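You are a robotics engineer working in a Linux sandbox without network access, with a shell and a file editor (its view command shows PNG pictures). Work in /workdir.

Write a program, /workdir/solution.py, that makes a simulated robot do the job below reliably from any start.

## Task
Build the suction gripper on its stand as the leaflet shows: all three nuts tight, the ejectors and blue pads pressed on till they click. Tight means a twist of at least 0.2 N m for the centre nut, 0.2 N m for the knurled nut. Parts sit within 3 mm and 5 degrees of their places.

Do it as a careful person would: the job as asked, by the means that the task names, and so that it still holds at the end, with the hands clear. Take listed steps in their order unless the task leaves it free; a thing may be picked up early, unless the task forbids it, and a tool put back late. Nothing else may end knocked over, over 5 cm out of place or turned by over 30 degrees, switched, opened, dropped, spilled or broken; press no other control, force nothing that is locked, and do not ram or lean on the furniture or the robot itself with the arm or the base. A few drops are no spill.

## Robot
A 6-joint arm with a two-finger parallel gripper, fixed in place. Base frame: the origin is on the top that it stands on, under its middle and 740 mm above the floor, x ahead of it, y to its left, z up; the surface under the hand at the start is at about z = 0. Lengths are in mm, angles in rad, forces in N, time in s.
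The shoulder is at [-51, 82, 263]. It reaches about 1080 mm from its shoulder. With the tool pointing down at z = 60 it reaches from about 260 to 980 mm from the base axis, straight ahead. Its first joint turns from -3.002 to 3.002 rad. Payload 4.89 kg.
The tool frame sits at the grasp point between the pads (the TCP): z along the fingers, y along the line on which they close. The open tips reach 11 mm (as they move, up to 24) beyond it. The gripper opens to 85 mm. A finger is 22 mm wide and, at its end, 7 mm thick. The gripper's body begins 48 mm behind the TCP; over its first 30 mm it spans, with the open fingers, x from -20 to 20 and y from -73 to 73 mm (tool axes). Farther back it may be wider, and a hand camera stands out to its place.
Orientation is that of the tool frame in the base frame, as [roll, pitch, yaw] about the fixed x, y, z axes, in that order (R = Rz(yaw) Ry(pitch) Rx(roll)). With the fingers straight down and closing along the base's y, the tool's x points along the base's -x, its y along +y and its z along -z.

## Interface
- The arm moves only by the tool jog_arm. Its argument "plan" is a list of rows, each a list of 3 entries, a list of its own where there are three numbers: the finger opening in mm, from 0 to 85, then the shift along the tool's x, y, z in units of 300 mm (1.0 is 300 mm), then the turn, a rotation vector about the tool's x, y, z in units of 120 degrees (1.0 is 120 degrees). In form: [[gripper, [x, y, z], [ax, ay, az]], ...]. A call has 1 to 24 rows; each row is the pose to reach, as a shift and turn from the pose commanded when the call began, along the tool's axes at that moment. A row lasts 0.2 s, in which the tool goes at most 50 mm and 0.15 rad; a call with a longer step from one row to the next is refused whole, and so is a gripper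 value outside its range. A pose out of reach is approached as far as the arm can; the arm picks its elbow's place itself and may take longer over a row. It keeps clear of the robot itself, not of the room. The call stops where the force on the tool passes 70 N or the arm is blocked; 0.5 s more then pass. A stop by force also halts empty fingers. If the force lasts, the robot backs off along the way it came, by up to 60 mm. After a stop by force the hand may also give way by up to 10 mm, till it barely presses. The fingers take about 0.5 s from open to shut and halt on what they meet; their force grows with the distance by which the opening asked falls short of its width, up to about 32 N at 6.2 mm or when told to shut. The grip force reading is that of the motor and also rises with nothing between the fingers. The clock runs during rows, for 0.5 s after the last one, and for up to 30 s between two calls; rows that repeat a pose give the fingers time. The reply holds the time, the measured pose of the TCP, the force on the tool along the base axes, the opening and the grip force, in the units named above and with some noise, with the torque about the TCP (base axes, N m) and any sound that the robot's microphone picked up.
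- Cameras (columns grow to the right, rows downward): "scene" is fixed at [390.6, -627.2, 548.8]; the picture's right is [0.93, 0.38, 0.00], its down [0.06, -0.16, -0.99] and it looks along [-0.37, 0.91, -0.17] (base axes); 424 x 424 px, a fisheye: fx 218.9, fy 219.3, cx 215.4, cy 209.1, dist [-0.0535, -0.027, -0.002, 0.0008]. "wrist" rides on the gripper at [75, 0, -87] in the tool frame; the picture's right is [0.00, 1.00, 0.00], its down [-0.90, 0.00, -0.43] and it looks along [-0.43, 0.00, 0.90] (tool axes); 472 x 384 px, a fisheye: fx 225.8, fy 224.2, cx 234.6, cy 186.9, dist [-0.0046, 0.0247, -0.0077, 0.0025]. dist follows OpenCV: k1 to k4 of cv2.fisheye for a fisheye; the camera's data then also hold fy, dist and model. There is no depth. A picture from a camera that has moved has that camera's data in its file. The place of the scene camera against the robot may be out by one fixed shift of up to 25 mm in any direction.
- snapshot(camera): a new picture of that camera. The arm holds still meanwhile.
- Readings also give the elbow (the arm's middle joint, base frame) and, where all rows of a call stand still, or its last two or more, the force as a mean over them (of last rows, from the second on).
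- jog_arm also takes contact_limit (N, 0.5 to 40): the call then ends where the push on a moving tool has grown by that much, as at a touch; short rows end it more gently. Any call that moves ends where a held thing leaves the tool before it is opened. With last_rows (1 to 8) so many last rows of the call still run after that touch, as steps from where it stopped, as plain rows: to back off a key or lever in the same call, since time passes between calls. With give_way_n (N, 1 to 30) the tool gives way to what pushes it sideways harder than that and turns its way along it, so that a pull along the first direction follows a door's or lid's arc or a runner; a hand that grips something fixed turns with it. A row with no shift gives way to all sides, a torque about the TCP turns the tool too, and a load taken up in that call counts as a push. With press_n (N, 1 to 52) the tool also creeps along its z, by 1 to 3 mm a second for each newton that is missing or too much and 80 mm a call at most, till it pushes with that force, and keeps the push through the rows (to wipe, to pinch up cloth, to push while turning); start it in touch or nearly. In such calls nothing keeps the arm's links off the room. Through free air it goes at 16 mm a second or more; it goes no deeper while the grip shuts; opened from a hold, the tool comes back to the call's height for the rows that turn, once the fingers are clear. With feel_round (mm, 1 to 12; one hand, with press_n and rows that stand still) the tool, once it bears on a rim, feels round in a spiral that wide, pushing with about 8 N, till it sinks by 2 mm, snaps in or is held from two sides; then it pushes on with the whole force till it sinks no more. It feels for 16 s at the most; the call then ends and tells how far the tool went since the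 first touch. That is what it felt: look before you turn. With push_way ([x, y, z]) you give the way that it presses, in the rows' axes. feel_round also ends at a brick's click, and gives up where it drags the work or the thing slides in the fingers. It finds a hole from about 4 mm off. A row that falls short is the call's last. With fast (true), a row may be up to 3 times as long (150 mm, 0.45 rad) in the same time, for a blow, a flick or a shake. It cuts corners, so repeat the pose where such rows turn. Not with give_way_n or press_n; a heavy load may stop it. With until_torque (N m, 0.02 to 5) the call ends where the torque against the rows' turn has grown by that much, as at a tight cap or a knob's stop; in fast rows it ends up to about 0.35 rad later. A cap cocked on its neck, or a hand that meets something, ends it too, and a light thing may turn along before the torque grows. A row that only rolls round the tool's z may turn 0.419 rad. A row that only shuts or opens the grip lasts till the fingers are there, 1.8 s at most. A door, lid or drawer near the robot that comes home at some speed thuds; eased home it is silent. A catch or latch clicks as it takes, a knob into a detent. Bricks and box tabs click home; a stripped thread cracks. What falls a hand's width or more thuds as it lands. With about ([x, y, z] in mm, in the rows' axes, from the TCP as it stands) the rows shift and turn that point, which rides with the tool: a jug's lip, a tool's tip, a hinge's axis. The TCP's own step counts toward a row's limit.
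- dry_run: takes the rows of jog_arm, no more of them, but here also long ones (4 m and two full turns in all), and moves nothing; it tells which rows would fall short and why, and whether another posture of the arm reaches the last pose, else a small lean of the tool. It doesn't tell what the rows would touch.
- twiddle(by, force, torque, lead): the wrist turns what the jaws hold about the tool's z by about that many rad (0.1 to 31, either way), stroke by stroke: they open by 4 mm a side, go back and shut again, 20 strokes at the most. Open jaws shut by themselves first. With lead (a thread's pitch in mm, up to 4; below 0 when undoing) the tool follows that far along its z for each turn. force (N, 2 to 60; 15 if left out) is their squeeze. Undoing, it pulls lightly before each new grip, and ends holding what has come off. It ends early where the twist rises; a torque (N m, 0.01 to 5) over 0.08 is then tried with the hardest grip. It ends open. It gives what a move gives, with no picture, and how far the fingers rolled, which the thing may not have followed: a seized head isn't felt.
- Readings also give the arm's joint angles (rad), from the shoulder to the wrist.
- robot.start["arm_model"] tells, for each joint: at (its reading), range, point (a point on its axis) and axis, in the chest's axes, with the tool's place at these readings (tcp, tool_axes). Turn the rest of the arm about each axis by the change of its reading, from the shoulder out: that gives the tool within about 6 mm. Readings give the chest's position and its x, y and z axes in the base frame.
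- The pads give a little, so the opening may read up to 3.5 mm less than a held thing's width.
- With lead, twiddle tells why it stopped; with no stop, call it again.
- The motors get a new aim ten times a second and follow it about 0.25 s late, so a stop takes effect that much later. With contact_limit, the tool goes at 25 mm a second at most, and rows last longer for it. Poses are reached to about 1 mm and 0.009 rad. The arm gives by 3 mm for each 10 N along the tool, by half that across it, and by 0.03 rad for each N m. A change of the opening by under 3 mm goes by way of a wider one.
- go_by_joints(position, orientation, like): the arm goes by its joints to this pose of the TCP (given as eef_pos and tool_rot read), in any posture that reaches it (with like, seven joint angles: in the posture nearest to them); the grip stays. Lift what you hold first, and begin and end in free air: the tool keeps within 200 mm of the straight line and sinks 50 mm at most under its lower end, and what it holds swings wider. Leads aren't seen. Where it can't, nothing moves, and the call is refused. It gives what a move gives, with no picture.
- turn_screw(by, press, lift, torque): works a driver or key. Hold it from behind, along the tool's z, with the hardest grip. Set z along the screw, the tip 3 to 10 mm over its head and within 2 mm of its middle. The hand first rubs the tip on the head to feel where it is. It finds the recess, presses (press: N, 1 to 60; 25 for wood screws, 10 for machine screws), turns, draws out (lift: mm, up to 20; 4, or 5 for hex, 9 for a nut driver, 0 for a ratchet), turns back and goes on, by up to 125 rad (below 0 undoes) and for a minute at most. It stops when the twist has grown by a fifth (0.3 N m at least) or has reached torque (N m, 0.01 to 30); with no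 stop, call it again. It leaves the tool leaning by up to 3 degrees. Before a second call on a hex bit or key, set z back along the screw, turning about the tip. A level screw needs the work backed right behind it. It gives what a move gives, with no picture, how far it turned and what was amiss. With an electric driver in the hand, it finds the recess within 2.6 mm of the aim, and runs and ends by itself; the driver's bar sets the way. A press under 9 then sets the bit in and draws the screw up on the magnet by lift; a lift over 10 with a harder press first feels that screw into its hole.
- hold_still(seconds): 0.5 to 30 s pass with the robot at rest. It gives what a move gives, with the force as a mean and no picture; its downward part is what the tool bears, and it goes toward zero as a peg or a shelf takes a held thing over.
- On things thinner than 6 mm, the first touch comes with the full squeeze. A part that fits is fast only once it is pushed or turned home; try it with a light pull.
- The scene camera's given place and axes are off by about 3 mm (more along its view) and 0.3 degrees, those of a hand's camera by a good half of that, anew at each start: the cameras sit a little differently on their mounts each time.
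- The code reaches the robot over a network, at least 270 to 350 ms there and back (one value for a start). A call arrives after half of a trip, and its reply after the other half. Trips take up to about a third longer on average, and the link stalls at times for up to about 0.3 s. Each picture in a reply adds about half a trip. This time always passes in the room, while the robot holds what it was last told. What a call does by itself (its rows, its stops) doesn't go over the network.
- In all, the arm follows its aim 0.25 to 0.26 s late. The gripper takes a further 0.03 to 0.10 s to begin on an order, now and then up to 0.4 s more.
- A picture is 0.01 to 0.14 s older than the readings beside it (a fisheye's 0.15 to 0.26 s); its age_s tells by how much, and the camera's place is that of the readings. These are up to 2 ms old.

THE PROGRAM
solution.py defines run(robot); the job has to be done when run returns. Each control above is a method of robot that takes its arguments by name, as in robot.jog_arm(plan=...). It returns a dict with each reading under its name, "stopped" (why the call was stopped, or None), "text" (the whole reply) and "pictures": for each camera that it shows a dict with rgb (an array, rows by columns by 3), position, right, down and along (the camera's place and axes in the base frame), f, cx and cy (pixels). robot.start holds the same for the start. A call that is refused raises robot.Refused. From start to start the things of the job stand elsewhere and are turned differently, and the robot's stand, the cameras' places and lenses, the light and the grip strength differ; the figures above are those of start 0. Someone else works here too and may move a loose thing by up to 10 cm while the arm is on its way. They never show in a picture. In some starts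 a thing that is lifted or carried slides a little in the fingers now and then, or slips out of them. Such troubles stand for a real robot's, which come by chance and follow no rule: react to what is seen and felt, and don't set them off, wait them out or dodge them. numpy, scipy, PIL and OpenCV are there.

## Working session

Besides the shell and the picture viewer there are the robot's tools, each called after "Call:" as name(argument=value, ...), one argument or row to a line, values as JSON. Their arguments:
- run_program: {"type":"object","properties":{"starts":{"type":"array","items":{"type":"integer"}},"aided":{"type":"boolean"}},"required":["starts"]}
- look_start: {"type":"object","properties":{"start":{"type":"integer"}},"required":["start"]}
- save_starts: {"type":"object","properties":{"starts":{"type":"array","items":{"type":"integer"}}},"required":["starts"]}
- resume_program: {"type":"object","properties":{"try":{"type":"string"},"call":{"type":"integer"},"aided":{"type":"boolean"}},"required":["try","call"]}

Start 0 reads:
time_s: 0.0
eef_pos: [253.0, 489.0, 376.0]
tool_rot: [3.141, 0.0, -3.14]
wrist_force: [-1.3, -0.1, -0.7]
moment: [0.02, -0.02, -0.01]
width: 85.4
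grip_force: 0.0
joint angles: [0.937, 0.054, 0.0, 1.695, 1.749, 1.571, 0.935]
elbow: [68.1, 20.3, 688.1]
chest position: [0.0, -0.0, 262.8]
chest axes: [[1.0, 0.0002, 0.0], [-0.0002, 1.0, 0.0], [0.0, 0.0, 1.0]]
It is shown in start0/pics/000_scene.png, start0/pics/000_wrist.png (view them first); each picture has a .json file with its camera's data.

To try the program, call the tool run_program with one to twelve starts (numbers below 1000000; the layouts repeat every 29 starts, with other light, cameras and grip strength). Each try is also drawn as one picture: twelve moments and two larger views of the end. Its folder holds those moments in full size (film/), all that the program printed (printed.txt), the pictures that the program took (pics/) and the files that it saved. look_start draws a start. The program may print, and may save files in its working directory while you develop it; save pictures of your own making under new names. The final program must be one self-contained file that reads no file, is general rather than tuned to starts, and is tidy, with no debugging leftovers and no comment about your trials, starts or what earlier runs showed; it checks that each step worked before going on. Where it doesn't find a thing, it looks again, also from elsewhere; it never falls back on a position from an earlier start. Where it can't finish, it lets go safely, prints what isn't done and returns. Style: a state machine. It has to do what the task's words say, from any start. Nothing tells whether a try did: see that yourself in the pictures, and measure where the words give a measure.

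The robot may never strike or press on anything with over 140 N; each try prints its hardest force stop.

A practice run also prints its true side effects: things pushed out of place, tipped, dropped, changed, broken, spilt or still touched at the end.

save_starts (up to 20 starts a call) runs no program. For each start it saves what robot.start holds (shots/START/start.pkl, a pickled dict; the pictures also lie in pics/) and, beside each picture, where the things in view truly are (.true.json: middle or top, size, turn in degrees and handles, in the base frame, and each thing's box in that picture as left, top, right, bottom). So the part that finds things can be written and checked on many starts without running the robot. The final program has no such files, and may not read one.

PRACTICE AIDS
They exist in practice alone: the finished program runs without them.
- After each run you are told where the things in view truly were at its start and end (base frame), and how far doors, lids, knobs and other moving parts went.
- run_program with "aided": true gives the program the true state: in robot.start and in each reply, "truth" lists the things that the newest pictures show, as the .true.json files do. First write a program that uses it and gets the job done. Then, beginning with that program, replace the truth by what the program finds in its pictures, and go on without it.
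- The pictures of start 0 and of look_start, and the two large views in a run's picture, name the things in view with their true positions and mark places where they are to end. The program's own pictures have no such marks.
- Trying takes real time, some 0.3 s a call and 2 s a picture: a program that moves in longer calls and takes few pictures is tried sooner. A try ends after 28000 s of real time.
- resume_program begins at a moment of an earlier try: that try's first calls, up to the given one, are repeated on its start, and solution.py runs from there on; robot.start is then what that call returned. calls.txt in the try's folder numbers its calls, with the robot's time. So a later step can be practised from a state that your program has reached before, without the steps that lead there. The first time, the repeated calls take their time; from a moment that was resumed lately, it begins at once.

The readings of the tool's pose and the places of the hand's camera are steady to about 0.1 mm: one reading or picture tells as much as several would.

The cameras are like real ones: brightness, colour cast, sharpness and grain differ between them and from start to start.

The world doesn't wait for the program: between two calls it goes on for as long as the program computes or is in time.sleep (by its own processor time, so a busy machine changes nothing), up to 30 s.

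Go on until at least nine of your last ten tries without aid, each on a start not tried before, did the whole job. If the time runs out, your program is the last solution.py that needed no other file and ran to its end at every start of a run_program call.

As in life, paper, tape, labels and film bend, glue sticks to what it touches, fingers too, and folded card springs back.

```bash
cd /workdir; ls -laR . | head -50; cat start0/pics/*.json; nproc; free -g; python3 -c "import cv2, scipy, numpy; print(cv2.__version__, scipy.__version__, numpy.__version__)"
```

```text
.:
total 16
drwxr-xr-x  4 agent agent 4096 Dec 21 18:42 .
drwxr-xr-x 22 root  root  4096 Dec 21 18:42 ..
drwxr-xr-x  2 agent agent 4096 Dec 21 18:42 pics
drwxr-xr-x  3 agent agent 4096 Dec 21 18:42 start0

./pics:
total 8
drwxr-xr-x 2 agent agent 4096 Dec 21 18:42 .
drwxr-xr-x 4 agent agent 4096 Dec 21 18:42 ..

./start0:
total 12
drwxr-xr-x 3 agent agent 4096 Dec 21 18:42 .
drwxr-xr-x 4 agent agent 4096 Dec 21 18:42 ..
drwxr-xr-x 2 agent agent 4096 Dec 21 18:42 pics

./start0/pics:
total 484
drwxr-xr-x 2 agent agent   4096 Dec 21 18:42 .
drwxr-xr-x 3 agent agent   4096 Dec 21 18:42 ..
-rw-r--r-- 1 agent agent    271 Jan  1  1970 000_scene.json
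-rw-r--r-- 1 agent agent 232321 Jan  1  1970 000_scene.png
-rw-r--r-- 1 agent agent    267 Jan  1  1970 000_wrist.json
-rw-r--r-- 1 agent agent 245158 Jan  1  1970 000_wrist.png
{"position": [390.6, -627.2, 548.8], "right": [0.9254, 0.3791, 0.0], "down": [0.0648, -0.1583, -0.9853], "along": [-0.3735, 0.9117, -0.1711], "f": 218.9, "cx": 215.4, "cy": 209.1, "fy": 219.3, "dist": [-0.0535, -0.027, -0.002, 0.0008], "model": "fisheye", "age_s": 0.174}{"position": [177.1, 489.4, 463.2], "right": [-0.0031, 1.0, 0.0005], "down": [0.902, 0.0025, 0.4317], "along": [0.4317, 0.0018, -0.902], "f": 225.8, "cx": 234.6, "cy": 186.9, "fy": 224.2, "dist": [-0.0046, 0.0247, -0.0077, 0.0025], "model": "fisheye", "age_s": 0.161}2
               total        used        free      shared  buff/cache   available
Mem:               3           0           3           0           0           3
Swap:              0           0           0
4.12.0 1.16.1 2.3.5
```

View /workdir/start0/pics/000_scene.png

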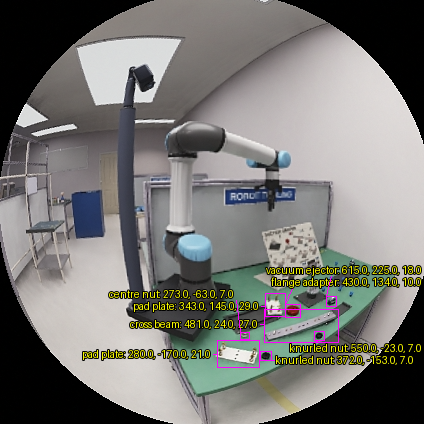

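View /workdir/start0/pics/000_wrist.png

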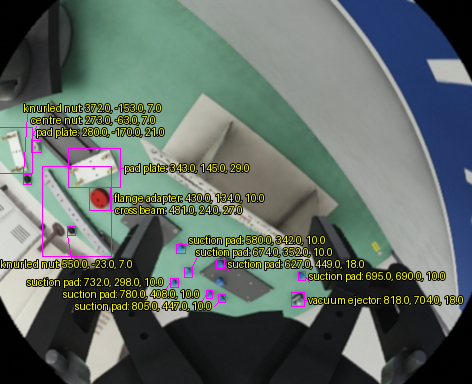

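Call:
save_starts(
  starts=[0,1,2,3,4,5,6,7,8,9,10,11,12,13,14,15,16,17,18,19],
)

```text
shots/0: start.pkl, pics/000_scene.true.json, pics/000_wrist.true.json
shots/1: start.pkl, pics/000_scene.true.json, pics/000_wrist.true.json
shots/2: start.pkl, pics/000_scene.true.json, pics/000_wrist.true.json
start 3: the simulator could not run this start; take another
shots/4: start.pkl, pics/000_scene.true.json, pics/000_wrist.true.json
shots/5: start.pkl, pics/000_scene.true.json, pics/000_wrist.true.json
shots/6: start.pkl, pics/000_scene.true.json, pics/000_wrist.true.json
shots/7: start.pkl, pics/000_scene.true.json, pics/000_wrist.true.json
shots/8: start.pkl, pics/000_scene.true.json, pics/000_wrist.true.json
shots/9: start.pkl, pics/000_scene.true.json, pics/000_wrist.true.json
shots/10: start.pkl, pics/000_scene.true.json, pics/000_wrist.true.json
shots/11: start.pkl, pics/000_scene.true.json, pics/000_wrist.true.json
shots/12: start.pkl, pics/000_scene.true.json, pics/000_wrist.true.json
shots/13: start.pkl, pics/000_scene.true.json, pics/000_wrist.true.json
shots/14: start.pkl, pics/000_scene.true.json, pics/000_wrist.true.json
shots/15: start.pkl, pics/000_scene.true.json, pics/000_wrist.true.json
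shots/16: start.pkl, pics/000_scene.true.json, pics/000_wrist.true.json
shots/17: start.pkl, pics/000_scene.true.json, pics/000_wrist.true.json
shots/18: start.pkl, pics/000_scene.true.json, pics/000_wrist.true.json
shots/19: start.pkl, pics/000_scene.true.json, pics/000_wrist.true.json
```

Call:
look_start(
  start=1,
)

```text
time_s: 0.0
eef_pos: [281.5, 420.5, 362.0]
tool_rot: [-3.141, 0.0, -3.142]
wrist_force: [-0.5, -0.4, 0.2]
moment: [0.0, 0.01, 0.0]
width: 85.6
grip_force: 0.0
joint angles: [0.799, -0.065, 0.0, 1.848, 1.784, 1.571, 0.801]
elbow: [34.9, -17.8, 685.7]
chest position: [0.1, -0.1, 262.9]
chest axes: [[1.0, -0.0002, 0.0], [0.0002, 1.0, 0.0], [0.0, 0.0, 1.0]]
pictures: runs/002_start1/pics/000_scene.png, runs/002_start1/pics/000_wrist.png
```

```bash
cd /workdir; ls -R shots/0 runs; cat shots/0/pics/000_scene.true.json; echo; cat shots/0/pics/000_wrist.true.json; echo; python3 -c "
import pickle
d=pickle.load(open('shots/0/start.pkl','rb'))
for k,v in d.items():
    if k=='pictures':
        for c,p in v.items():
            print(c,{kk:(vv if kk!='rgb' else vv.shape) for kk,vv in p.items()})
    else: print(k,v)
"
```

```text
runs:
002_start1

runs/002_start1:
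pics

runs/002_start1/pics:
000_scene.json
000_scene.png
000_wrist.json
000_wrist.png

shots/0:
pics
start.pkl

shots/0/pics:
000_scene.json
000_scene.png
000_scene.true.json
000_wrist.json
000_wrist.png
000_wrist.true.json
{"time_s": 0.0, "things": [{"name": "flange adapter", "centre": [430.0, 134.0, 10.0], "size": [55.0, 56.0, 20.0], "yaw": -153.0, "tilt": 0, "foot_top_z": [0.0, 20.0], "box": [285, 304, 300, 317]}, {"name": "cross beam", "centre": [481.0, 24.0, 27.0], "size": [300.0, 40.0, 35.0], "yaw": 31.0, "tilt": 4, "foot_top_z": [0.0, 53.0], "box": [264, 309, 338, 342]}, {"name": "pad plate", "centre": [280.0, -170.0, 21.0], "size": [56.0, 124.0, 42.0], "yaw": 91.0, "tilt": 0, "foot_top_z": [0.0, 42.0], "box": [217, 340, 259, 367]}, {"name": "pad plate", "centre": [343.0, 145.0, 29.0], "size": [56.0, 124.0, 42.0], "yaw": 14.0, "tilt": 8, "foot_top_z": [0.0, 58.0], "box": [265, 293, 285, 316]}, {"name": "centre nut", "centre": [273.0, -63.0, 7.0], "size": [28.0, 28.0, 15.0], "yaw": -145.0, "tilt": 0, "foot_top_z": [0.0, 15.0], "box": [240, 332, 249, 339]}, {"name": "knurled nut", "centre": [550.0, -23.0, 7.0], "size": [28.0, 28.0, 15.0], "yaw": -171.0, "tilt": 0, "foot_top_z": [0.0, 15.0], "box": [314, 331, 324, 340]}, {"name": "knurled nut", "centre": [372.0, -153.0, 7.0], "size": [28.0, 28.0, 15.0], "yaw": -44.0, "tilt": 0, "foot_top_z": [0.0, 15.0], "box": [260, 351, 271, 360]}, {"name": "vacuum ejector", "centre": [615.0, 225.0, 18.0], "size": [38.0, 18.0, 36.0], "yaw": -148.0, "tilt": 0, "foot_top_z": [0.0, 36.0], "box": [326, 296, 336, 306]}, {"name": "vacuum ejector", "centre": [818.0, 704.0, 18.0], "size": [38.0, 18.0, 36.0], "yaw": -42.0, "tilt": 0, "foot_top_z": [0.0, 36.0]}, {"name": "suction pad", "centre": [780.0, 408.0, 10.0], "size": [20.0, 20.0, 21.0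], "yaw": 164.0, "tilt": 0, "foot_top_z": [0.0, 21.0]}, {"name": "suction pad", "centre": [627.0, 449.0, 18.0], "size": [20.0, 20.0, 21.0], "yaw": -41.0, "tilt": 0, "foot_top_z": [8.0, 29.0]}, {"name": "suction pad", "centre": [732.0, 298.0, 10.0], "size": [20.0, 20.0, 21.0], "yaw": -153.0, "tilt": 0, "foot_top_z": [0.0, 21.0]}, {"name": "suction pad", "centre": [674.0, 352.0, 10.0], "size": [20.0, 20.0, 21.0], "yaw": -32.0, "tilt": 0, "foot_top_z": [0.0, 21.0]}, {"name": "suction pad", "centre": [580.0, 342.0, 10.0], "size": [20.0, 20.0, 21.0], "yaw": 52.0, "tilt": 0, "foot_top_z": [0.0, 21.0]}, {"name": "suction pad", "centre": [805.0, 447.0, 10.0], "size": [20.0, 20.0, 21.0], "yaw": 180.0, "tilt": 0, "foot_top_z": [0.0, 21.0]}, {"name": "suction pad", "centre": [695.0, 690.0, 10.0], "size": [20.0, 20.0, 21.0], "yaw": -29.0, "tilt": 0, "foot_top_z": [0.0, 21.0]}]}
{"time_s": 0.0, "things": [{"name": "flange adapter", "centre": [430.0, 134.0, 10.0], "size": [55.0, 56.0, 20.0], "yaw": -153.0, "tilt": 0, "foot_top_z": [0.0, 20.0], "box": [89, 187, 110, 210]}, {"name": "cross beam", "centre": [481.0, 24.0, 27.0], "size": [300.0, 40.0, 35.0], "yaw": 31.0, "tilt": 4, "foot_top_z": [0.0, 53.0], "box": [42, 166, 111, 256]}, {"name": "pad plate", "centre": [280.0, -170.0, 21.0], "size": [56.0, 124.0, 42.0], "yaw": 91.0, "tilt": 0, "foot_top_z": [0.0, 42.0], "box": [-2, 127, 32, 173]}, {"name": "pad plate", "centre": [343.0, 145.0, 29.0], "size": [56.0, 124.0, 42.0], "yaw": 14.0, "tilt": 8, "foot_top_z": [0.0, 58.0], "box": [68, 148, 120, 187]}, {"name": "centre nut", "centre": [273.0, -63.0, 7.0], "size": [28.0, 28.0, 15.0], "yaw": -145.0, "tilt": 0, "foot_top_z": [0.0, 15.0], "box": [31, 140, 41, 152]}, {"name": "knurled nut", "centre": [550.0, -23.0, 7.0], "size": [28.0, 28.0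, 15.0], "yaw": -171.0, "tilt": 0, "foot_top_z": [0.0, 15.0], "box": [67, 226, 75, 235]}, {"name": "knurled nut", "centre": [372.0, -153.0, 7.0], "size": [28.0, 28.0, 15.0], "yaw": -44.0, "tilt": 0, "foot_top_z": [0.0, 15.0], "box": [23, 174, 31, 184]}, {"name": "vacuum ejector", "centre": [615.0, 225.0, 18.0], "size": [38.0, 18.0, 36.0], "yaw": -148.0, "tilt": 0, "foot_top_z": [0.0, 36.0]}, {"name": "vacuum ejector", "centre": [818.0, 704.0, 18.0], "size": [38.0, 18.0, 36.0], "yaw": -42.0, "tilt": 0, "foot_top_z": [0.0, 36.0], "box": [291, 292, 304, 306]}, {"name": "suction pad", "centre": [780.0, 408.0, 10.0], "size": [20.0, 20.0, 21.0], "yaw": 164.0, "tilt": 0, "foot_top_z": [0.0, 21.0], "box": [206, 290, 212, 298]}, {"name": "suction pad", "centre": [627.0, 449.0, 18.0], "size": [20.0, 20.0, 21.0], "yaw": -41.0, "tilt": 0, "foot_top_z": [8.0, 29.0], "box": [216, 259, 224, 268]}, {"name": "suction pad", "centre": [732.0, 298.0, 10.0], "size": [20.0, 20.0, 21.0], "yaw": -153.0, "tilt": 0, "foot_top_z": [0.0, 21.0], "box": [170, 278, 178, 287]}, {"name": "suction pad", "centre": [674.0, 352.0, 10.0], "size": [20.0, 20.0, 21.0], "yaw": -32.0, "tilt": 0, "foot_top_z": [0.0, 21.0], "box": [184, 267, 192, 277]}, {"name": "suction pad", "centre": [580.0, 342.0, 10.0], "size": [20.0, 20.0, 21.0], "yaw": 52.0, "tilt": 0, "foot_top_z": [0.0, 21.0], "box": [176, 244, 185, 253]}, {"name": "suction pad", "centre": [805.0, 447.0, 10.0], "size": [20.0, 20.0, 21.0], "yaw": 180.0, "tilt": 0, "foot_top_z": [0.0, 21.0], "box": [218, 294, 225, 302]}, {"name": "suction pad", "centre": [695.0, 690.0, 10.0], "size": [20.0, 20.0, 21.0], "yaw": -29.0, "tilt": 0, "foot_top_z": [0.0, 21.0], "box": [298, 271, 305, 280]}]}
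stopped None
text time_s: 0.0
eef_pos: [253.0, 489.0, 376.0]
tool_rot: [3.141, 0.0, -3.14]
wrist_force: [-1.3, -0.1, -0.7]
moment: [0.02, -0.02, -0.01]
width: 85.4
grip_force: 0.0
joint angles: [0.937, 0.054, 0.0, 1.695, 1.749, 1.571, 0.935]
elbow: [68.1, 20.3, 688.1]
chest position: [0.0, -0.0, 262.8]
chest axes: [[1.0, 0.0002, 0.0], [-0.0002, 1.0, 0.0], [0.0, 0.0, 1.0]]
time_s 0.0
eef_pos [253.0, 489.0, 376.0]
tool_rot [3.141, 0.0, -3.14]
wrist_force [-1.3, -0.1, -0.7]
moment [0.02, -0.02, -0.01]
width 85.4
grip_force 0.0
joint angles [0.937, 0.054, 0.0, 1.695, 1.749, 1.571, 0.935]
elbow [68.1, 20.3, 688.1]
chest position [0.0, -0.0, 262.8]
chest axes [[1.0, 0.0002, 0.0], [-0.0002, 1.0, 0.0], [0.0, 0.0, 1.0]]
scene {'position': array([ 390.6, -627.2,  548.8]), 'right': array([0.9254, 0.3791, 0.    ]), 'down': array([ 0.0648, -0.1583, -0.9853]), 'along': array([-0.3735,  0.9117, -0.1711]), 'f': 218.9, 'cx': 215.4, 'cy': 209.1, 'fy': 219.3, 'dist': array([-0.0535, -0.027 , -0.002 ,  0.0008]), 'model': 'fisheye', 'age_s': 0.174, 'rgb': (424, 424, 3)}
wrist {'position': array([177.1, 489.4, 463.2]), 'right': array([-3.1e-03,  1.0e+00,  5.0e-04]), 'down': array([0.902 , 0.0025, 0.4317]), 'along': array([ 0.4317,  0.0018, -0.902 ]), 'f': 225.8, 'cx': 234.6, 'cy': 186.9, 'fy': 224.2, 'dist': array([-0.0046,  0.0247, -0.0077,  0.0025]), 'model': 'fisheye', 'age_s': 0.161, 'rgb': (384, 472, 3)}
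arm_model {'at': [0.93689, 0.05323, 0.0, 1.69541, 1.74882, 1.5708, 0.93497], 'range': [[-2.96706, 2.96706], [-1.65806, 1.95477], [0.0, 0.0], [0.03491, 2.86234], [-1.15192, 4.76475], [-2.96706, 2.96706], [-3.05433, 3.05433]], 'point': [[60.0, 0.0, 0.0], [-51.2, 81.7, 0.0], [-51.2, 81.7, 0.0], [67.8, 22.4, 424.4], [296.3, 333.3, 355.1], [193.9, 408.5, 355.1], [253.2, 489.1, 255.1]], 'axis': [[0.0, 0.0, 1.0], [-0.8058, 0.5923, 0.0], [0.0, 0.0, 0.0], [-0.8058, 0.5923, 0.0], [0.8058, -0.5923, 0.0], [-0.5923, -0.8058, -0.0001], [0.0, 0.0001, -1.0]], 'slides': [False, False, False, False, False, False, False], 'tcp': [253.2, 489.1, 113.0], 'tool_axes': [[-1.0, -0.0019, 0.0], [-0.0019, 1.0, 0.0001], [0.0, 0.0001, -1.0]]}
```

View /workdir/runs/002_start1/pics/000_scene.png

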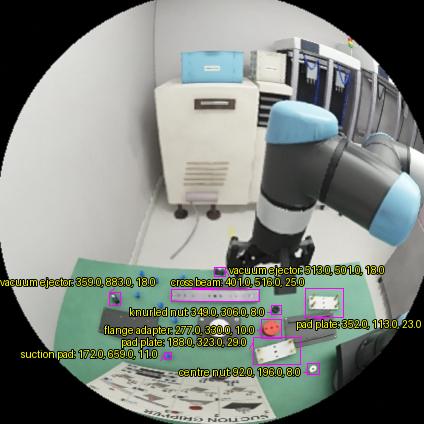

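View /workdir/runs/002_start1/pics/000_wrist.png

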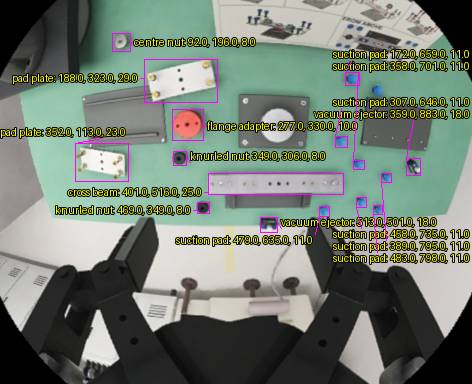

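```bash
cd /workdir; mkdir -p tmp; cat > tmp/sheet.py <<'E'
import pickle, cv2, numpy as np, glob, os
ss=sorted(int(os.path.basename(p)) for p in glob.glob('shots/*') if os.path.exists(p+'/start.pkl'))
for cam in ['wrist','scene']:
    ims=[]
    for s in ss:
        d=pickle.load(open(f'shots/{s}/start.pkl','rb'))
        im=d['pictures'][cam]['rgb'][:,:,::-1].copy()
        if cam=='wrist': print(s,d['eef_pos'],d['tool_rot'],im.shape,d['pictures']['scene']['position'],d['pictures']['scene']['rgb'].shape, d['pictures']['wrist']['f'])
        im=cv2.resize(im,(472,384))
        cv2.putText(im,str(s),(5,25),0,0.9,(0,255,255),2)
        ims.append(im)
    while len(ims)%12: ims.append(np.zeros_like(ims[0]))
    for k in range(0,len(ims),12):
        cv2.imwrite(f'tmp/sheet_{cam}_{k//12}.png',np.vstack([np.hstack(ims[k+i*4:k+i*4+4]) for i in range(3)]))
E
python3 tmp/sheet.py
```

```text
0 [253.0, 489.0, 376.0] [3.141, 0.0, -3.14] (384, 472, 3) [ 390.6 -627.2  548.8] (424, 424, 3) 225.8
1 [281.5, 420.5, 362.0] [-3.141, 0.0, -3.142] (384, 472, 3) [ 68.9 500.4 696.8] (424, 424, 3) 225.8
2 [66.5, 556.6, 377.8] [-3.142, 0.0, 3.14] (384, 472, 3) [235.6 652.1 693.6] (424, 424, 3) 225.8
4 [-44.1, 589.6, 300.9] [3.141, 0.0, 3.141] (384, 472, 3) [225.5 656.3 689.6] (424, 424, 3) 225.8
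5 [551.4, -27.4, 307.4] [-3.141, 0.0, -3.142] (384, 472, 3) [ 232.3 -491.5  533. ] (424, 424, 3) 225.8
6 [529.3, 238.6, 340.8] [-3.142, 0.0, 3.141] (384, 472, 3) [ 403.6 -475.2  554. ] (424, 424, 3) 225.8
7 [586.9, 267.7, 304.7] [-3.141, 0.0, -3.141] (384, 472, 3) [236.7 648.1 701.3] (424, 424, 3) 225.8
8 [216.6, 592.4, 370.4] [-3.141, 0.0, 3.142] (384, 472, 3) [ 202.  -486.3  707.2] (424, 424, 3) 225.8
9 [576.3, 238.9, 291.5] [3.142, 0.0, 3.141] (384, 472, 3) [ 405.  -635.2  540.3] (424, 424, 3) 225.8
10 [471.4, -197.9, 355.8] [-3.14, 0.0, 3.142] (384, 472, 3) [ 238.2 -491.4  543. ] (424, 424, 3) 225.8
11 [200.6, 439.4, 359.7] [3.142, 0.0, 3.14] (384, 472, 3) [  38.8 -484.   697.4] (424, 424, 3) 225.8
12 [374.9, 390.1, 292.4] [3.141, 0.0, 3.141] (384, 472, 3) [ 411.6 -477.9  551.3] (424, 424, 3) 225.8
13 [436.0, 151.0, 351.6] [-3.141, 0.0, -3.141] (384, 472, 3) [417.7 644.  536.4] (424, 424, 3) 225.8
14 [481.4, 27.3, 310.2] [3.142, 0.0, -3.141] (384, 472, 3) [240.7 486.9 548.6] (424, 424, 3) 225.8
15 [620.0, 99.6, 373.8] [3.141, 0.0, -3.142] (384, 472, 3) [ 215.4 -475.5  554.6] (424, 424, 3) 225.8
16 [411.6, 414.0, 288.7] [3.141, 0.0, -3.14] (384, 472, 3) [241.  649.7 699.6] (424, 424, 3) 225.8
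17 [-27.1, 559.8, 315.3] [-3.141, 0.0, 3.14] (384, 472, 3) [ 66.7 641.9 541.3] (424, 424, 3) 225.8
18 [428.2, 151.6, 293.0] [-3.141, 0.0, 3.141] (384, 472, 3) [ 212.3 -631.8  697.9] (424, 424, 3) 225.8
19 [458.4, -184.2, 371.6] [3.142, 0.0, -3.141] (384, 472, 3) [ 221.8 -632.3  536.2] (424, 424, 3) 225.8
```

View /workdir/tmp/sheet_wrist_0.png

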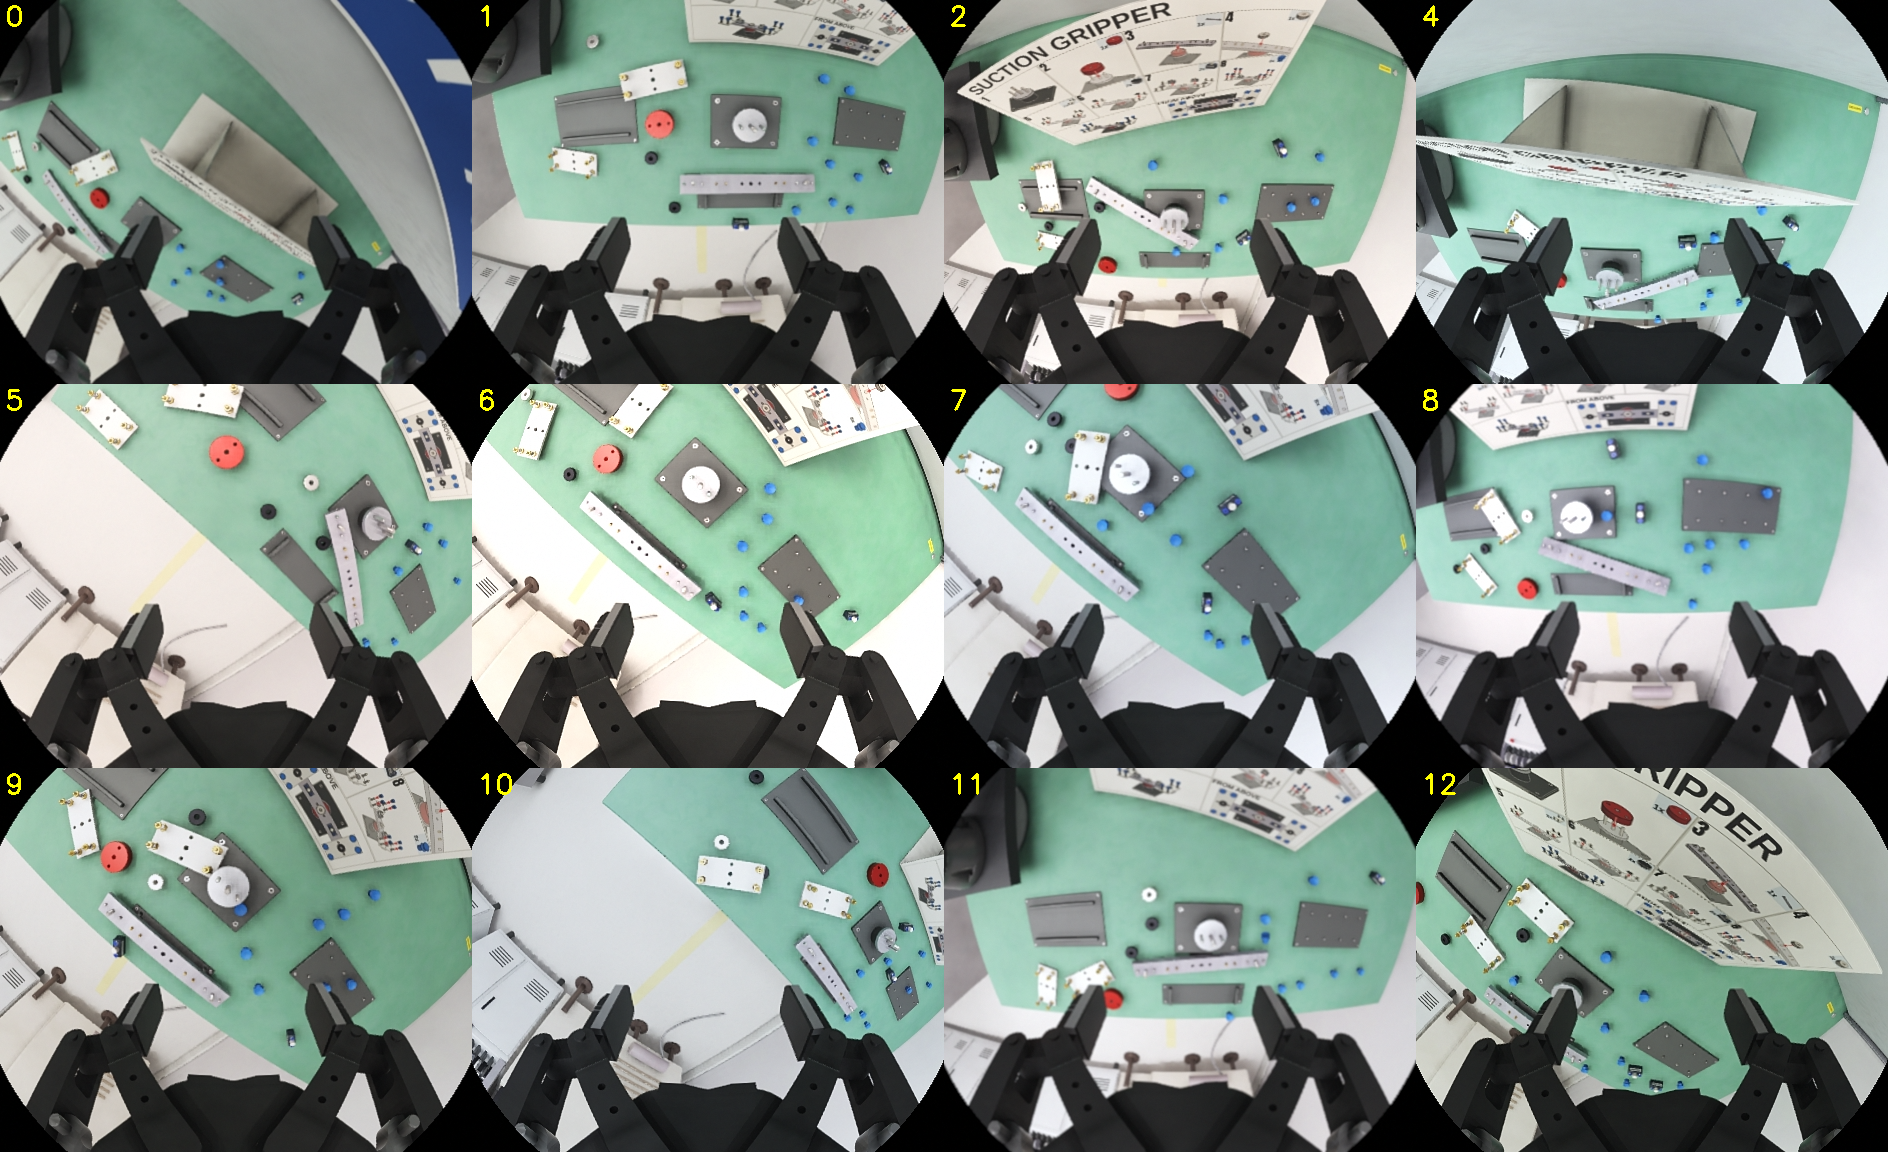

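View /workdir/tmp/sheet_wrist_1.png

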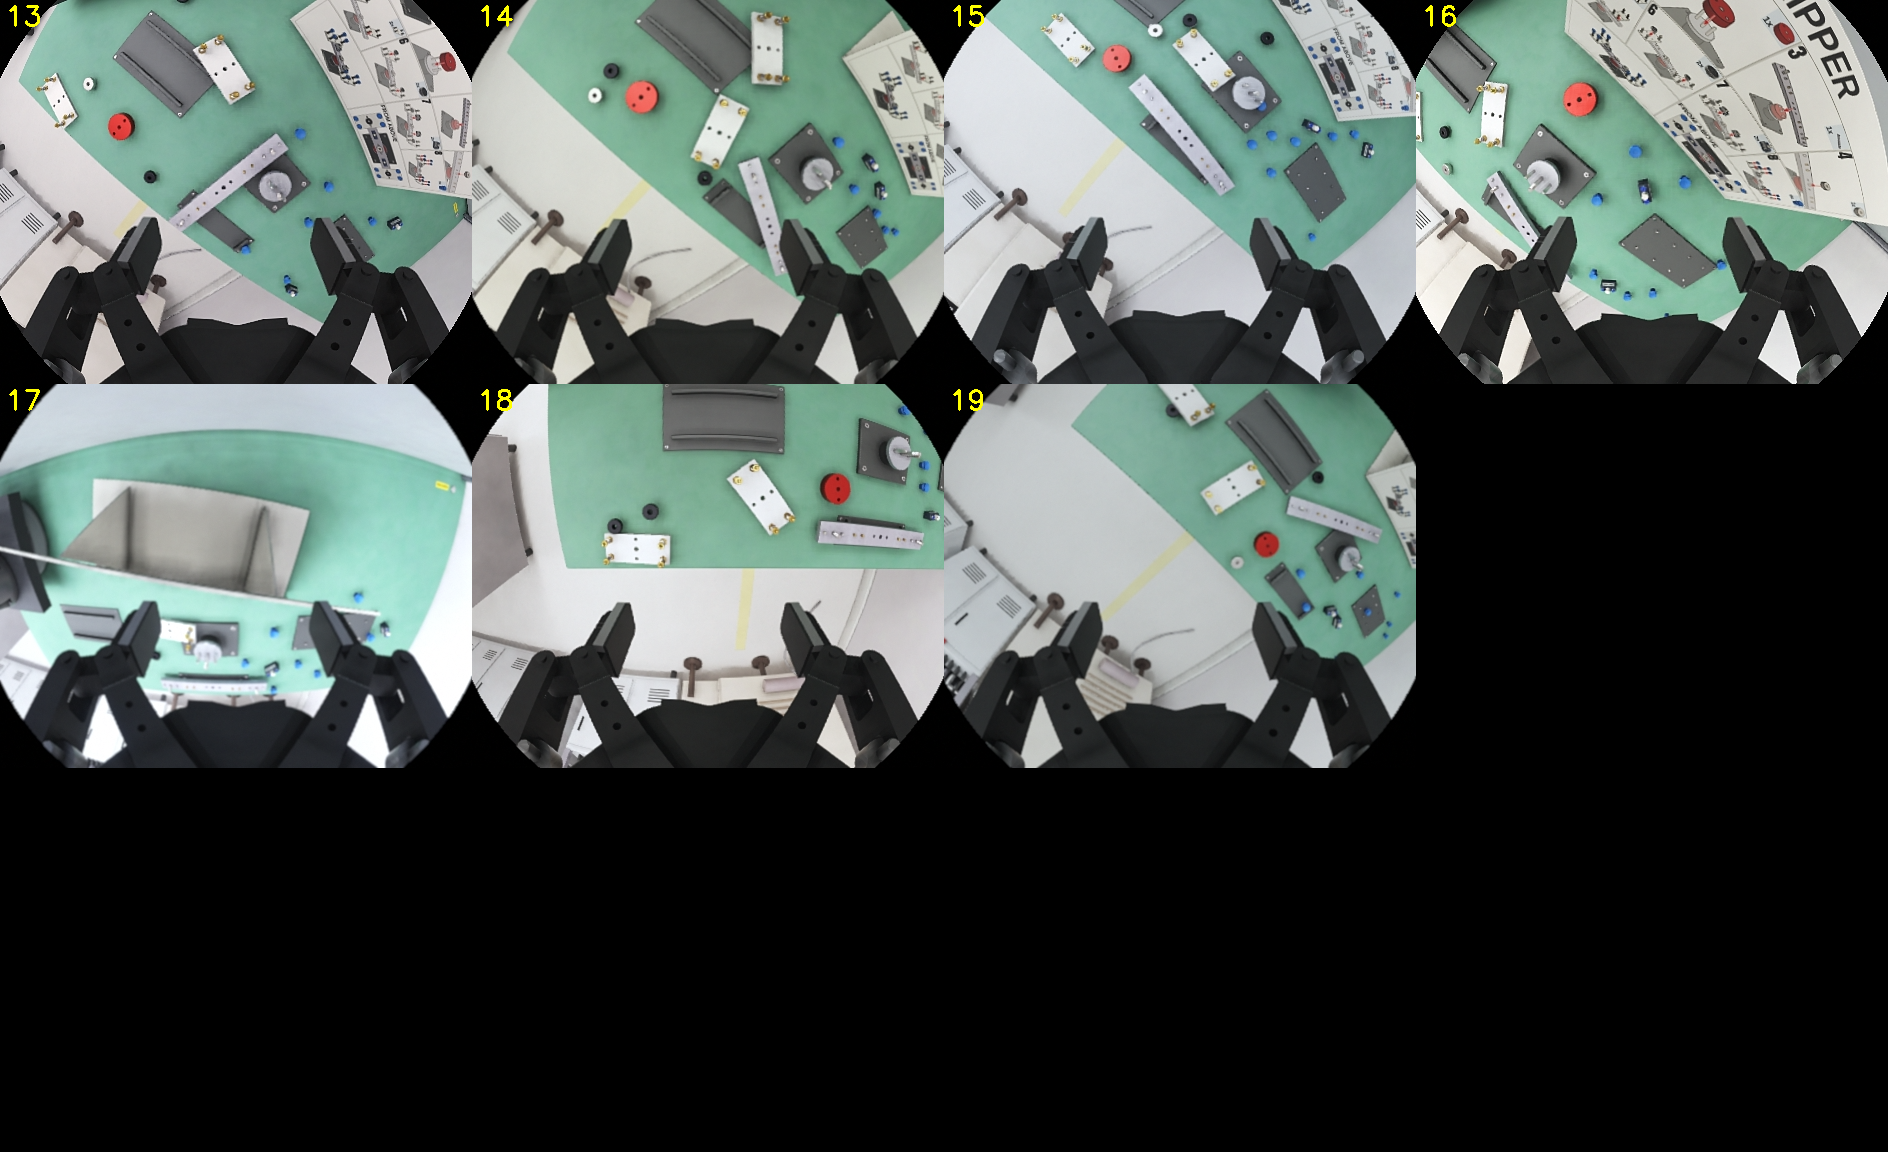

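View /workdir/tmp/sheet_scene_0.png

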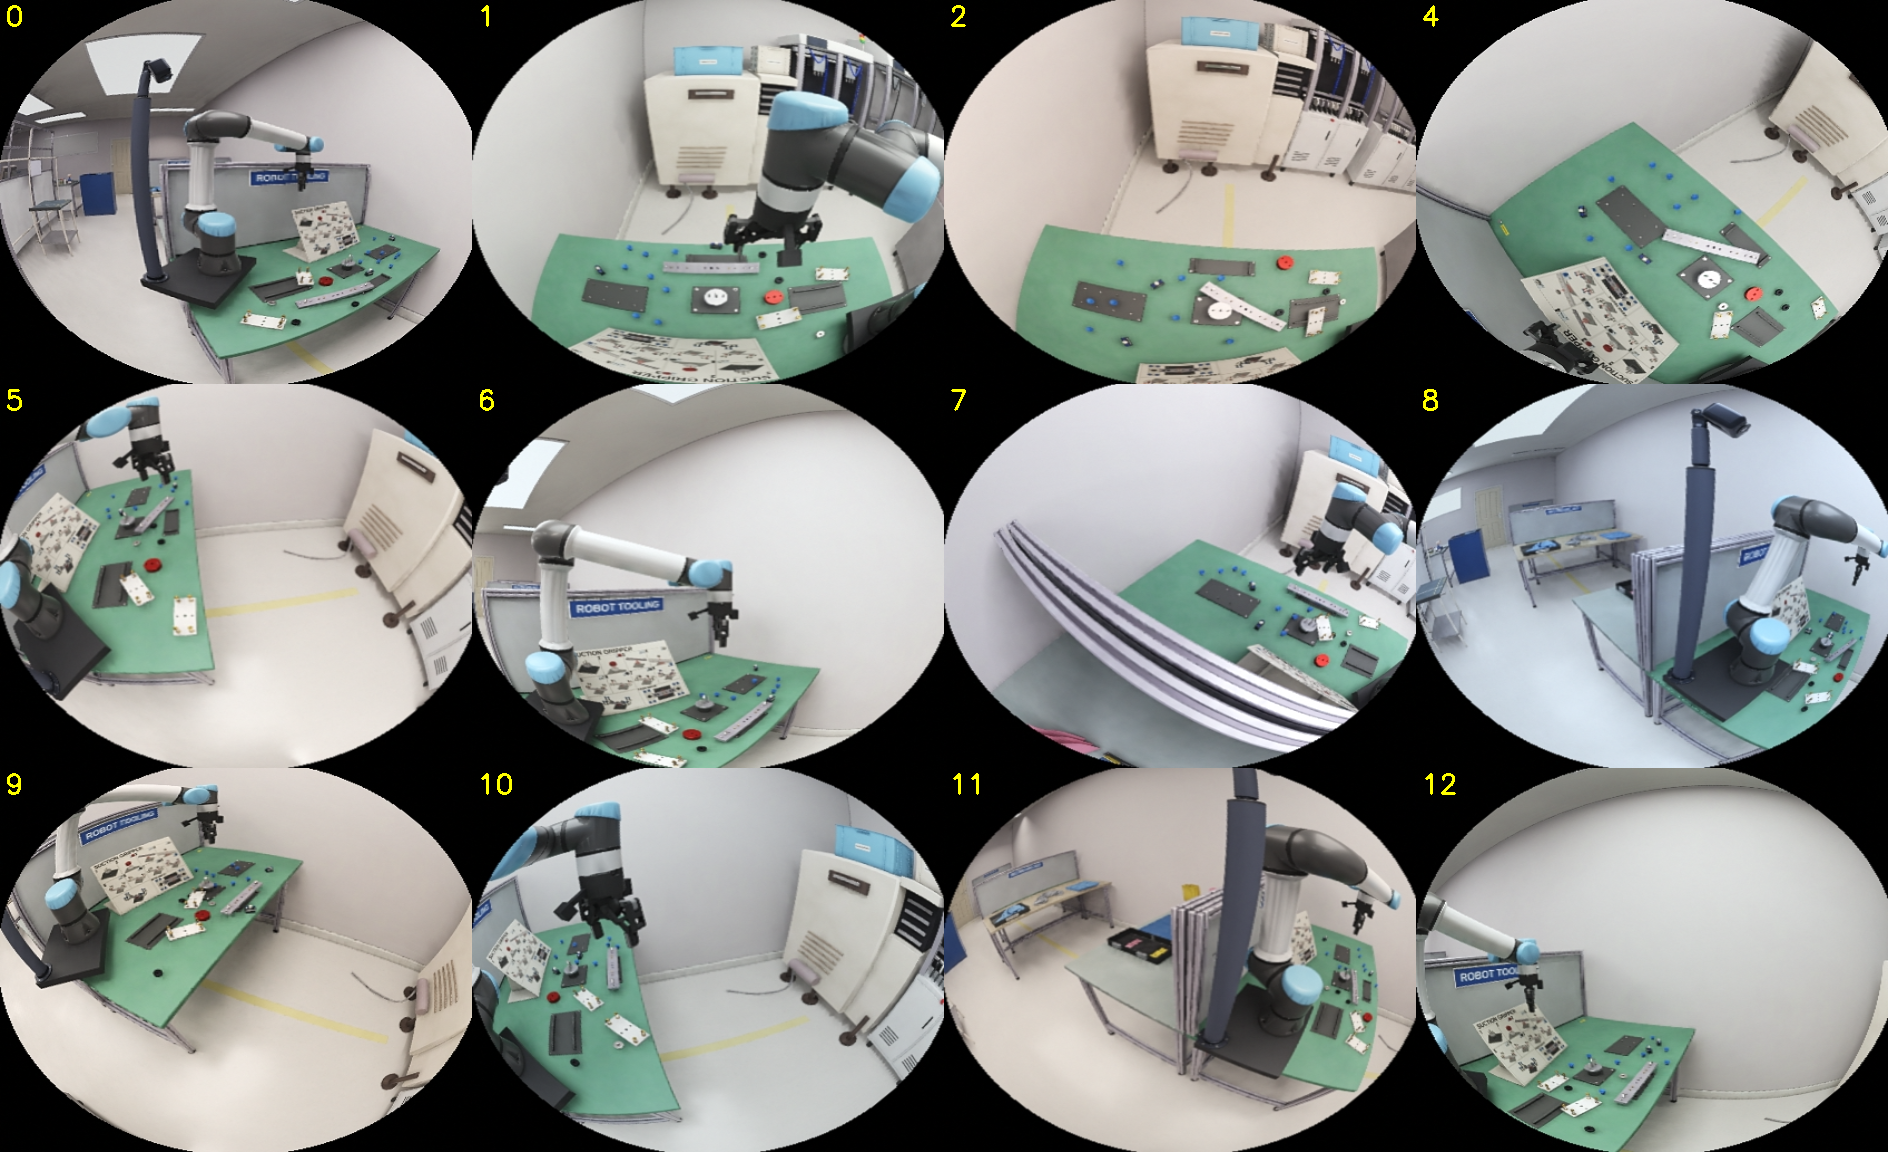

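Call:
save_starts(
  starts=[20,21,22,23,24,25,26,27,28,32,29,30],
)

```text
shots/20: start.pkl, pics/000_scene.true.json, pics/000_wrist.true.json
shots/21: start.pkl, pics/000_scene.true.json, pics/000_wrist.true.json
shots/22: start.pkl, pics/000_scene.true.json, pics/000_wrist.true.json
shots/23: start.pkl, pics/000_scene.true.json, pics/000_wrist.true.json
shots/24: start.pkl, pics/000_scene.true.json, pics/000_wrist.true.json
shots/25: start.pkl, pics/000_scene.true.json, pics/000_wrist.true.json
shots/26: start.pkl, pics/000_scene.true.json, pics/000_wrist.true.json
shots/27: start.pkl, pics/000_scene.true.json, pics/000_wrist.true.json
shots/28: start.pkl, pics/000_scene.true.json, pics/000_wrist.true.json
shots/32: start.pkl, pics/000_scene.true.json, pics/000_wrist.true.json
shots/29: start.pkl, pics/000_scene.true.json, pics/000_wrist.true.json
shots/30: start.pkl, pics/000_scene.true.json, pics/000_wrist.true.json
```

```bash
cd /workdir; cat > tmp/tr.py <<'E'
import json,glob,os,numpy as np
ss=sorted(int(os.path.basename(p)) for p in glob.glob('shots/*') if os.path.exists(p+'/start.pkl'))
import collections
for s in ss:
    T={}
    for c in ['scene','wrist']:
        for t in json.load(open(f'shots/{s}/pics/000_{c}.true.json'))['things']:
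            T[(t['name'],tuple(t['centre']))]=t
    cnt=collections.Counter(k[0] for k in T)
    sz={k[0]:tuple(t['size']) for k,t in T.items()}
    odd=[f"{k[0][:9]}:t{t['tilt']},z{t['foot_top_z'][0]:.0f}" for k,t in T.items() if t['tilt']>0 or t['foot_top_z'][0]>2]
    r=[np.hypot(*k[1][:2]) for k in T]
    print(s,[cnt[n] for n in ['flange adapter','cross beam','pad plate','centre nut','knurled nut','vacuum ejector','suction pad']],int(min(r)),int(max(r)),' '.join(odd))
    if s in (0,1,2): print(sz)
E
python3 tmp/tr.py
```

```text
0 [1, 1, 2, 1, 2, 2, 7] 280 1079 cross bea:t4,z0 pad plate:t8,z0 suction p:t0,z8
{'flange adapter': (55.0, 56.0, 20.0), 'cross beam': (300.0, 40.0, 35.0), 'pad plate': (56.0, 124.0, 42.0), 'centre nut': (28.0, 28.0, 15.0), 'knurled nut': (28.0, 28.0, 15.0), 'vacuum ejector': (38.0, 18.0, 36.0), 'suction pad': (20.0, 20.0, 21.0)}
1 [1, 1, 2, 1, 2, 2, 7] 216 953 cross bea:t32,z0 pad plate:t4,z0 pad plate:t8,z0
{'flange adapter': (55.0, 56.0, 20.0), 'cross beam': (300.0, 40.0, 35.0), 'pad plate': (56.0, 124.0, 42.0), 'centre nut': (28.0, 28.0, 15.0), 'knurled nut': (28.0, 28.0, 15.0), 'vacuum ejector': (38.0, 18.0, 36.0), 'suction pad': (20.0, 20.0, 21.0)}
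2 [1, 1, 2, 1, 2, 2, 7] 299 942 cross bea:t4,z0 pad plate:t13,z0 suction p:t0,z8 suction p:t0,z8
{'flange adapter': (55.0, 56.0, 20.0), 'cross beam': (300.0, 40.0, 35.0), 'pad plate': (56.0, 124.0, 42.0), 'centre nut': (28.0, 28.0, 15.0), 'knurled nut': (28.0, 28.0, 15.0), 'vacuum ejector': (38.0, 18.0, 36.0), 'suction pad': (20.0, 20.0, 21.0)}
4 [1, 1, 2, 1, 2, 2, 7] 363 1007 cross bea:t1,z4
5 [1, 1, 2, 1, 2, 1, 6] 352 991 cross bea:t5,z0 pad plate:t9,z0
6 [1, 1, 2, 1, 1, 2, 7] 273 1010 cross bea:t0,z16 pad plate:t13,z0 pad plate:t4,z0 suction p:t0,z8
7 [1, 1, 2, 1, 2, 2, 7] 393 972 cross bea:t0,z16 pad plate:t4,z9 suction p:t0,z10
8 [1, 1, 2, 1, 2, 2, 7] 325 847 cross bea:t35,z0 pad plate:t8,z0 suction p:t0,z8 suction p:t0,z10
9 [1, 1, 2, 1, 2, 2, 7] 369 973 cross bea:t0,z16 pad plate:t2,z0 pad plate:t6,z0 suction p:t0,z8 suction p:t0,z10
10 [1, 1, 2, 1, 2, 2, 7] 259 924 cross bea:t0,z16 pad plate:t8,z0 knurled n:t2,z-1 suction p:t0,z8
11 [1, 1, 2, 1, 2, 1, 8] 431 1033 cross bea:t16,z0 suction p:t72,z-7
12 [1, 1, 2, 1, 2, 2, 7] 358 1026 cross bea:t0,z16 pad plate:t3,z0
13 [1, 1, 2, 1, 2, 2, 6] 183 967 cross bea:t2,z9 pad plate:t18,z0 suction p:t0,z4
14 [1, 1, 2, 1, 2, 2, 5] 361 928 cross bea:t5,z0 pad plate:t19,z0
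15 [1, 1, 2, 1, 2, 2, 7] 421 1042 cross bea:t0,z16 pad plate:t6,z0 suction p:t0,z10
16 [1, 1, 2, 1, 2, 2, 7] 329 921 cross bea:t5,z1
17 [1, 1, 2, 0, 1, 2, 8] 439 1005 cross bea:t0,z16 pad plate:t11,z0 pad plate:t7,z0 suction p:t0,z8 suction p:t0,z8
18 [1, 1, 2, 1, 2, 1, 6] 394 888 cross bea:t0,z16 suction p:t0,z8
19 [1, 1, 2, 1, 2, 2, 7] 283 1082 cross bea:t4,z0 pad plate:t18,z0 suction p:t0,z4 suction p:t0,z8
20 [1, 1, 2, 1, 1, 1, 8] 285 932 cross bea:t0,z16 pad plate:t18,z0 pad plate:t9,z0 knurled n:t18,z-2 suction p:t0,z10
21 [1, 1, 2, 1, 2, 2, 7] 291 1050 cross bea:t6,z0 pad plate:t8,z0 pad plate:t19,z0
22 [1, 1, 2, 1, 2, 2, 6] 303 985 cross bea:t4,z0 pad plate:t21,z0 knurled n:t4,z-1
23 [1, 1, 2, 1, 2, 2, 7] 255 982 cross bea:t4,z0 pad plate:t4,z0
24 [1, 1, 2, 1, 2, 2, 7] 194 917 cross bea:t6,z0 suction p:t0,z10
25 [1, 1, 2, 1, 1, 2, 8] 278 1017 cross bea:t0,z16 pad plate:t11,z0 suction p:t0,z8 suction p:t0,z8
26 [1, 1, 2, 1, 2, 2, 7] 408 944 cross bea:t7,z0 pad plate:t2,z0 suction p:t0,z10 suction p:t0,z8
27 [1, 1, 2, 1, 2, 2, 6] 351 945 cross bea:t6,z0 suction p:t0,z8
28 [1, 1, 2, 1, 2, 2, 7] 392 892 cross bea:t0,z16 suction p:t0,z8 suction p:t180,z0 suction p:t0,z8
29 [1, 1, 2, 1, 2, 2, 7] 280 1080 cross bea:t4,z0 pad plate:t8,z0 suction p:t0,z8
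30 [1, 1, 2, 1, 2, 2, 7] 216 953 cross bea:t32,z0 pad plate:t4,z0 pad plate:t8,z0
32 [1, 1, 2, 1, 2, 2, 6] 333 1011 cross bea:t8,z0 pad plate:t9,z0 pad plate:t20,z0 suction p:t0,z10
```

```bash
cd /workdir; mkdir -p dev; cat > dev/base0.py <<'E'
import numpy as np, cv2, pickle, time
from scipy.spatial.transform import Rotation as Rot

def unit(v):
    v=np.asarray(v,float); return v/np.linalg.norm(v)
def rpy2R(r): return Rot.from_euler('xyz',r).as_matrix()
def R2rpy(R): return Rot.from_matrix(R).as_euler('xyz')
def down(yaw):
    c,s=np.cos(yaw),np.sin(yaw)
    return np.array([[c,s,0],[s,-c,0],[0,0,-1.]])
CAM_P=np.array([75,0,-87.]); a=np.arctan2(0.4317,0.902)
CAM_R=np.array([[0,1,0],[-np.cos(a),0,-np.sin(a)],[-np.sin(a),0,np.cos(a)]]).T
class Arm:
    def __init__(s,robot):
        s.r=robot; s.last=robot.start; s.g=85.; s.sync(); s.n=0
    def sync(s):
        s.p=np.array(s.last['eef_pos'],float); s.R=rpy2R(s.last['tool_rot'])
    def move(s,p,R=None,g=None,step=45,**kw):
        R=s.R if R is None else R
        if g is not None: s.g=g
        p=np.array(p,float)
        while True:
            d=s.R.T@(p-s.p); w=Rot.from_matrix(s.R.T@R).as_rotvec()
            n=max(1,int(np.ceil(max(np.linalg.norm(d)/step,np.linalg.norm(w)/0.14))))
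            m=min(n,24)
            plan=[[float(s.g),list(d*(i+1)/n/300),list(w*(i+1)/n/(2*np.pi/3))] for i in range(m)]
            s.last=s.r.jog_arm(plan=plan,**kw)
            if s.last['stopped']:
                print('STOP',s.last['stopped']); s.sync(); return s.last
            s.p=s.p+s.R@d*m/n; s.R=s.R@Rot.from_rotvec(w*m/n).as_matrix()
            if m==n: return s.last
    def snap(s,name=None):
        r=s.r.snapshot(camera='wrist'); pic=r['pictures']['wrist']
        if name: pickle.dump({k:v for k,v in r.items()},open(name+'.pkl','wb'))
        return pic
    def look(s,eye,target,up):
        z=unit(np.array(target,float)-eye); x=unit(np.cross(z,up)); y=np.cross(z,x)
        R=np.column_stack([x,y,z])@CAM_R.T
        return np.array(eye,float)-R@CAM_P,R
E
cat > dev/e1.py <<'E'
def run(robot):
    A=Arm(robot)
    r=A.move([350,500,380]); print(r['text']); print(r.keys(), r['pictures'].keys())
    r=A.move([350,500,380],down(np.pi/2)); print(r['text'])
    r=A.move([350,500,380],down(0)); print(r['text'])
    p,R=A.look(np.array([380,500,380.]),[50,500,150],[0,0,1])
    r=A.move(p,R); print(r['text'])
    r=robot.snapshot(camera='wrist'); print(r['text'], r.keys())
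    pickle.dump(r,open('leaf0.pkl','wb'))
    r=robot.hold_still(seconds=1); print(r['text'])
E
cat dev/base0.py dev/e1.py > solution.py
```

```text
(no output)
```

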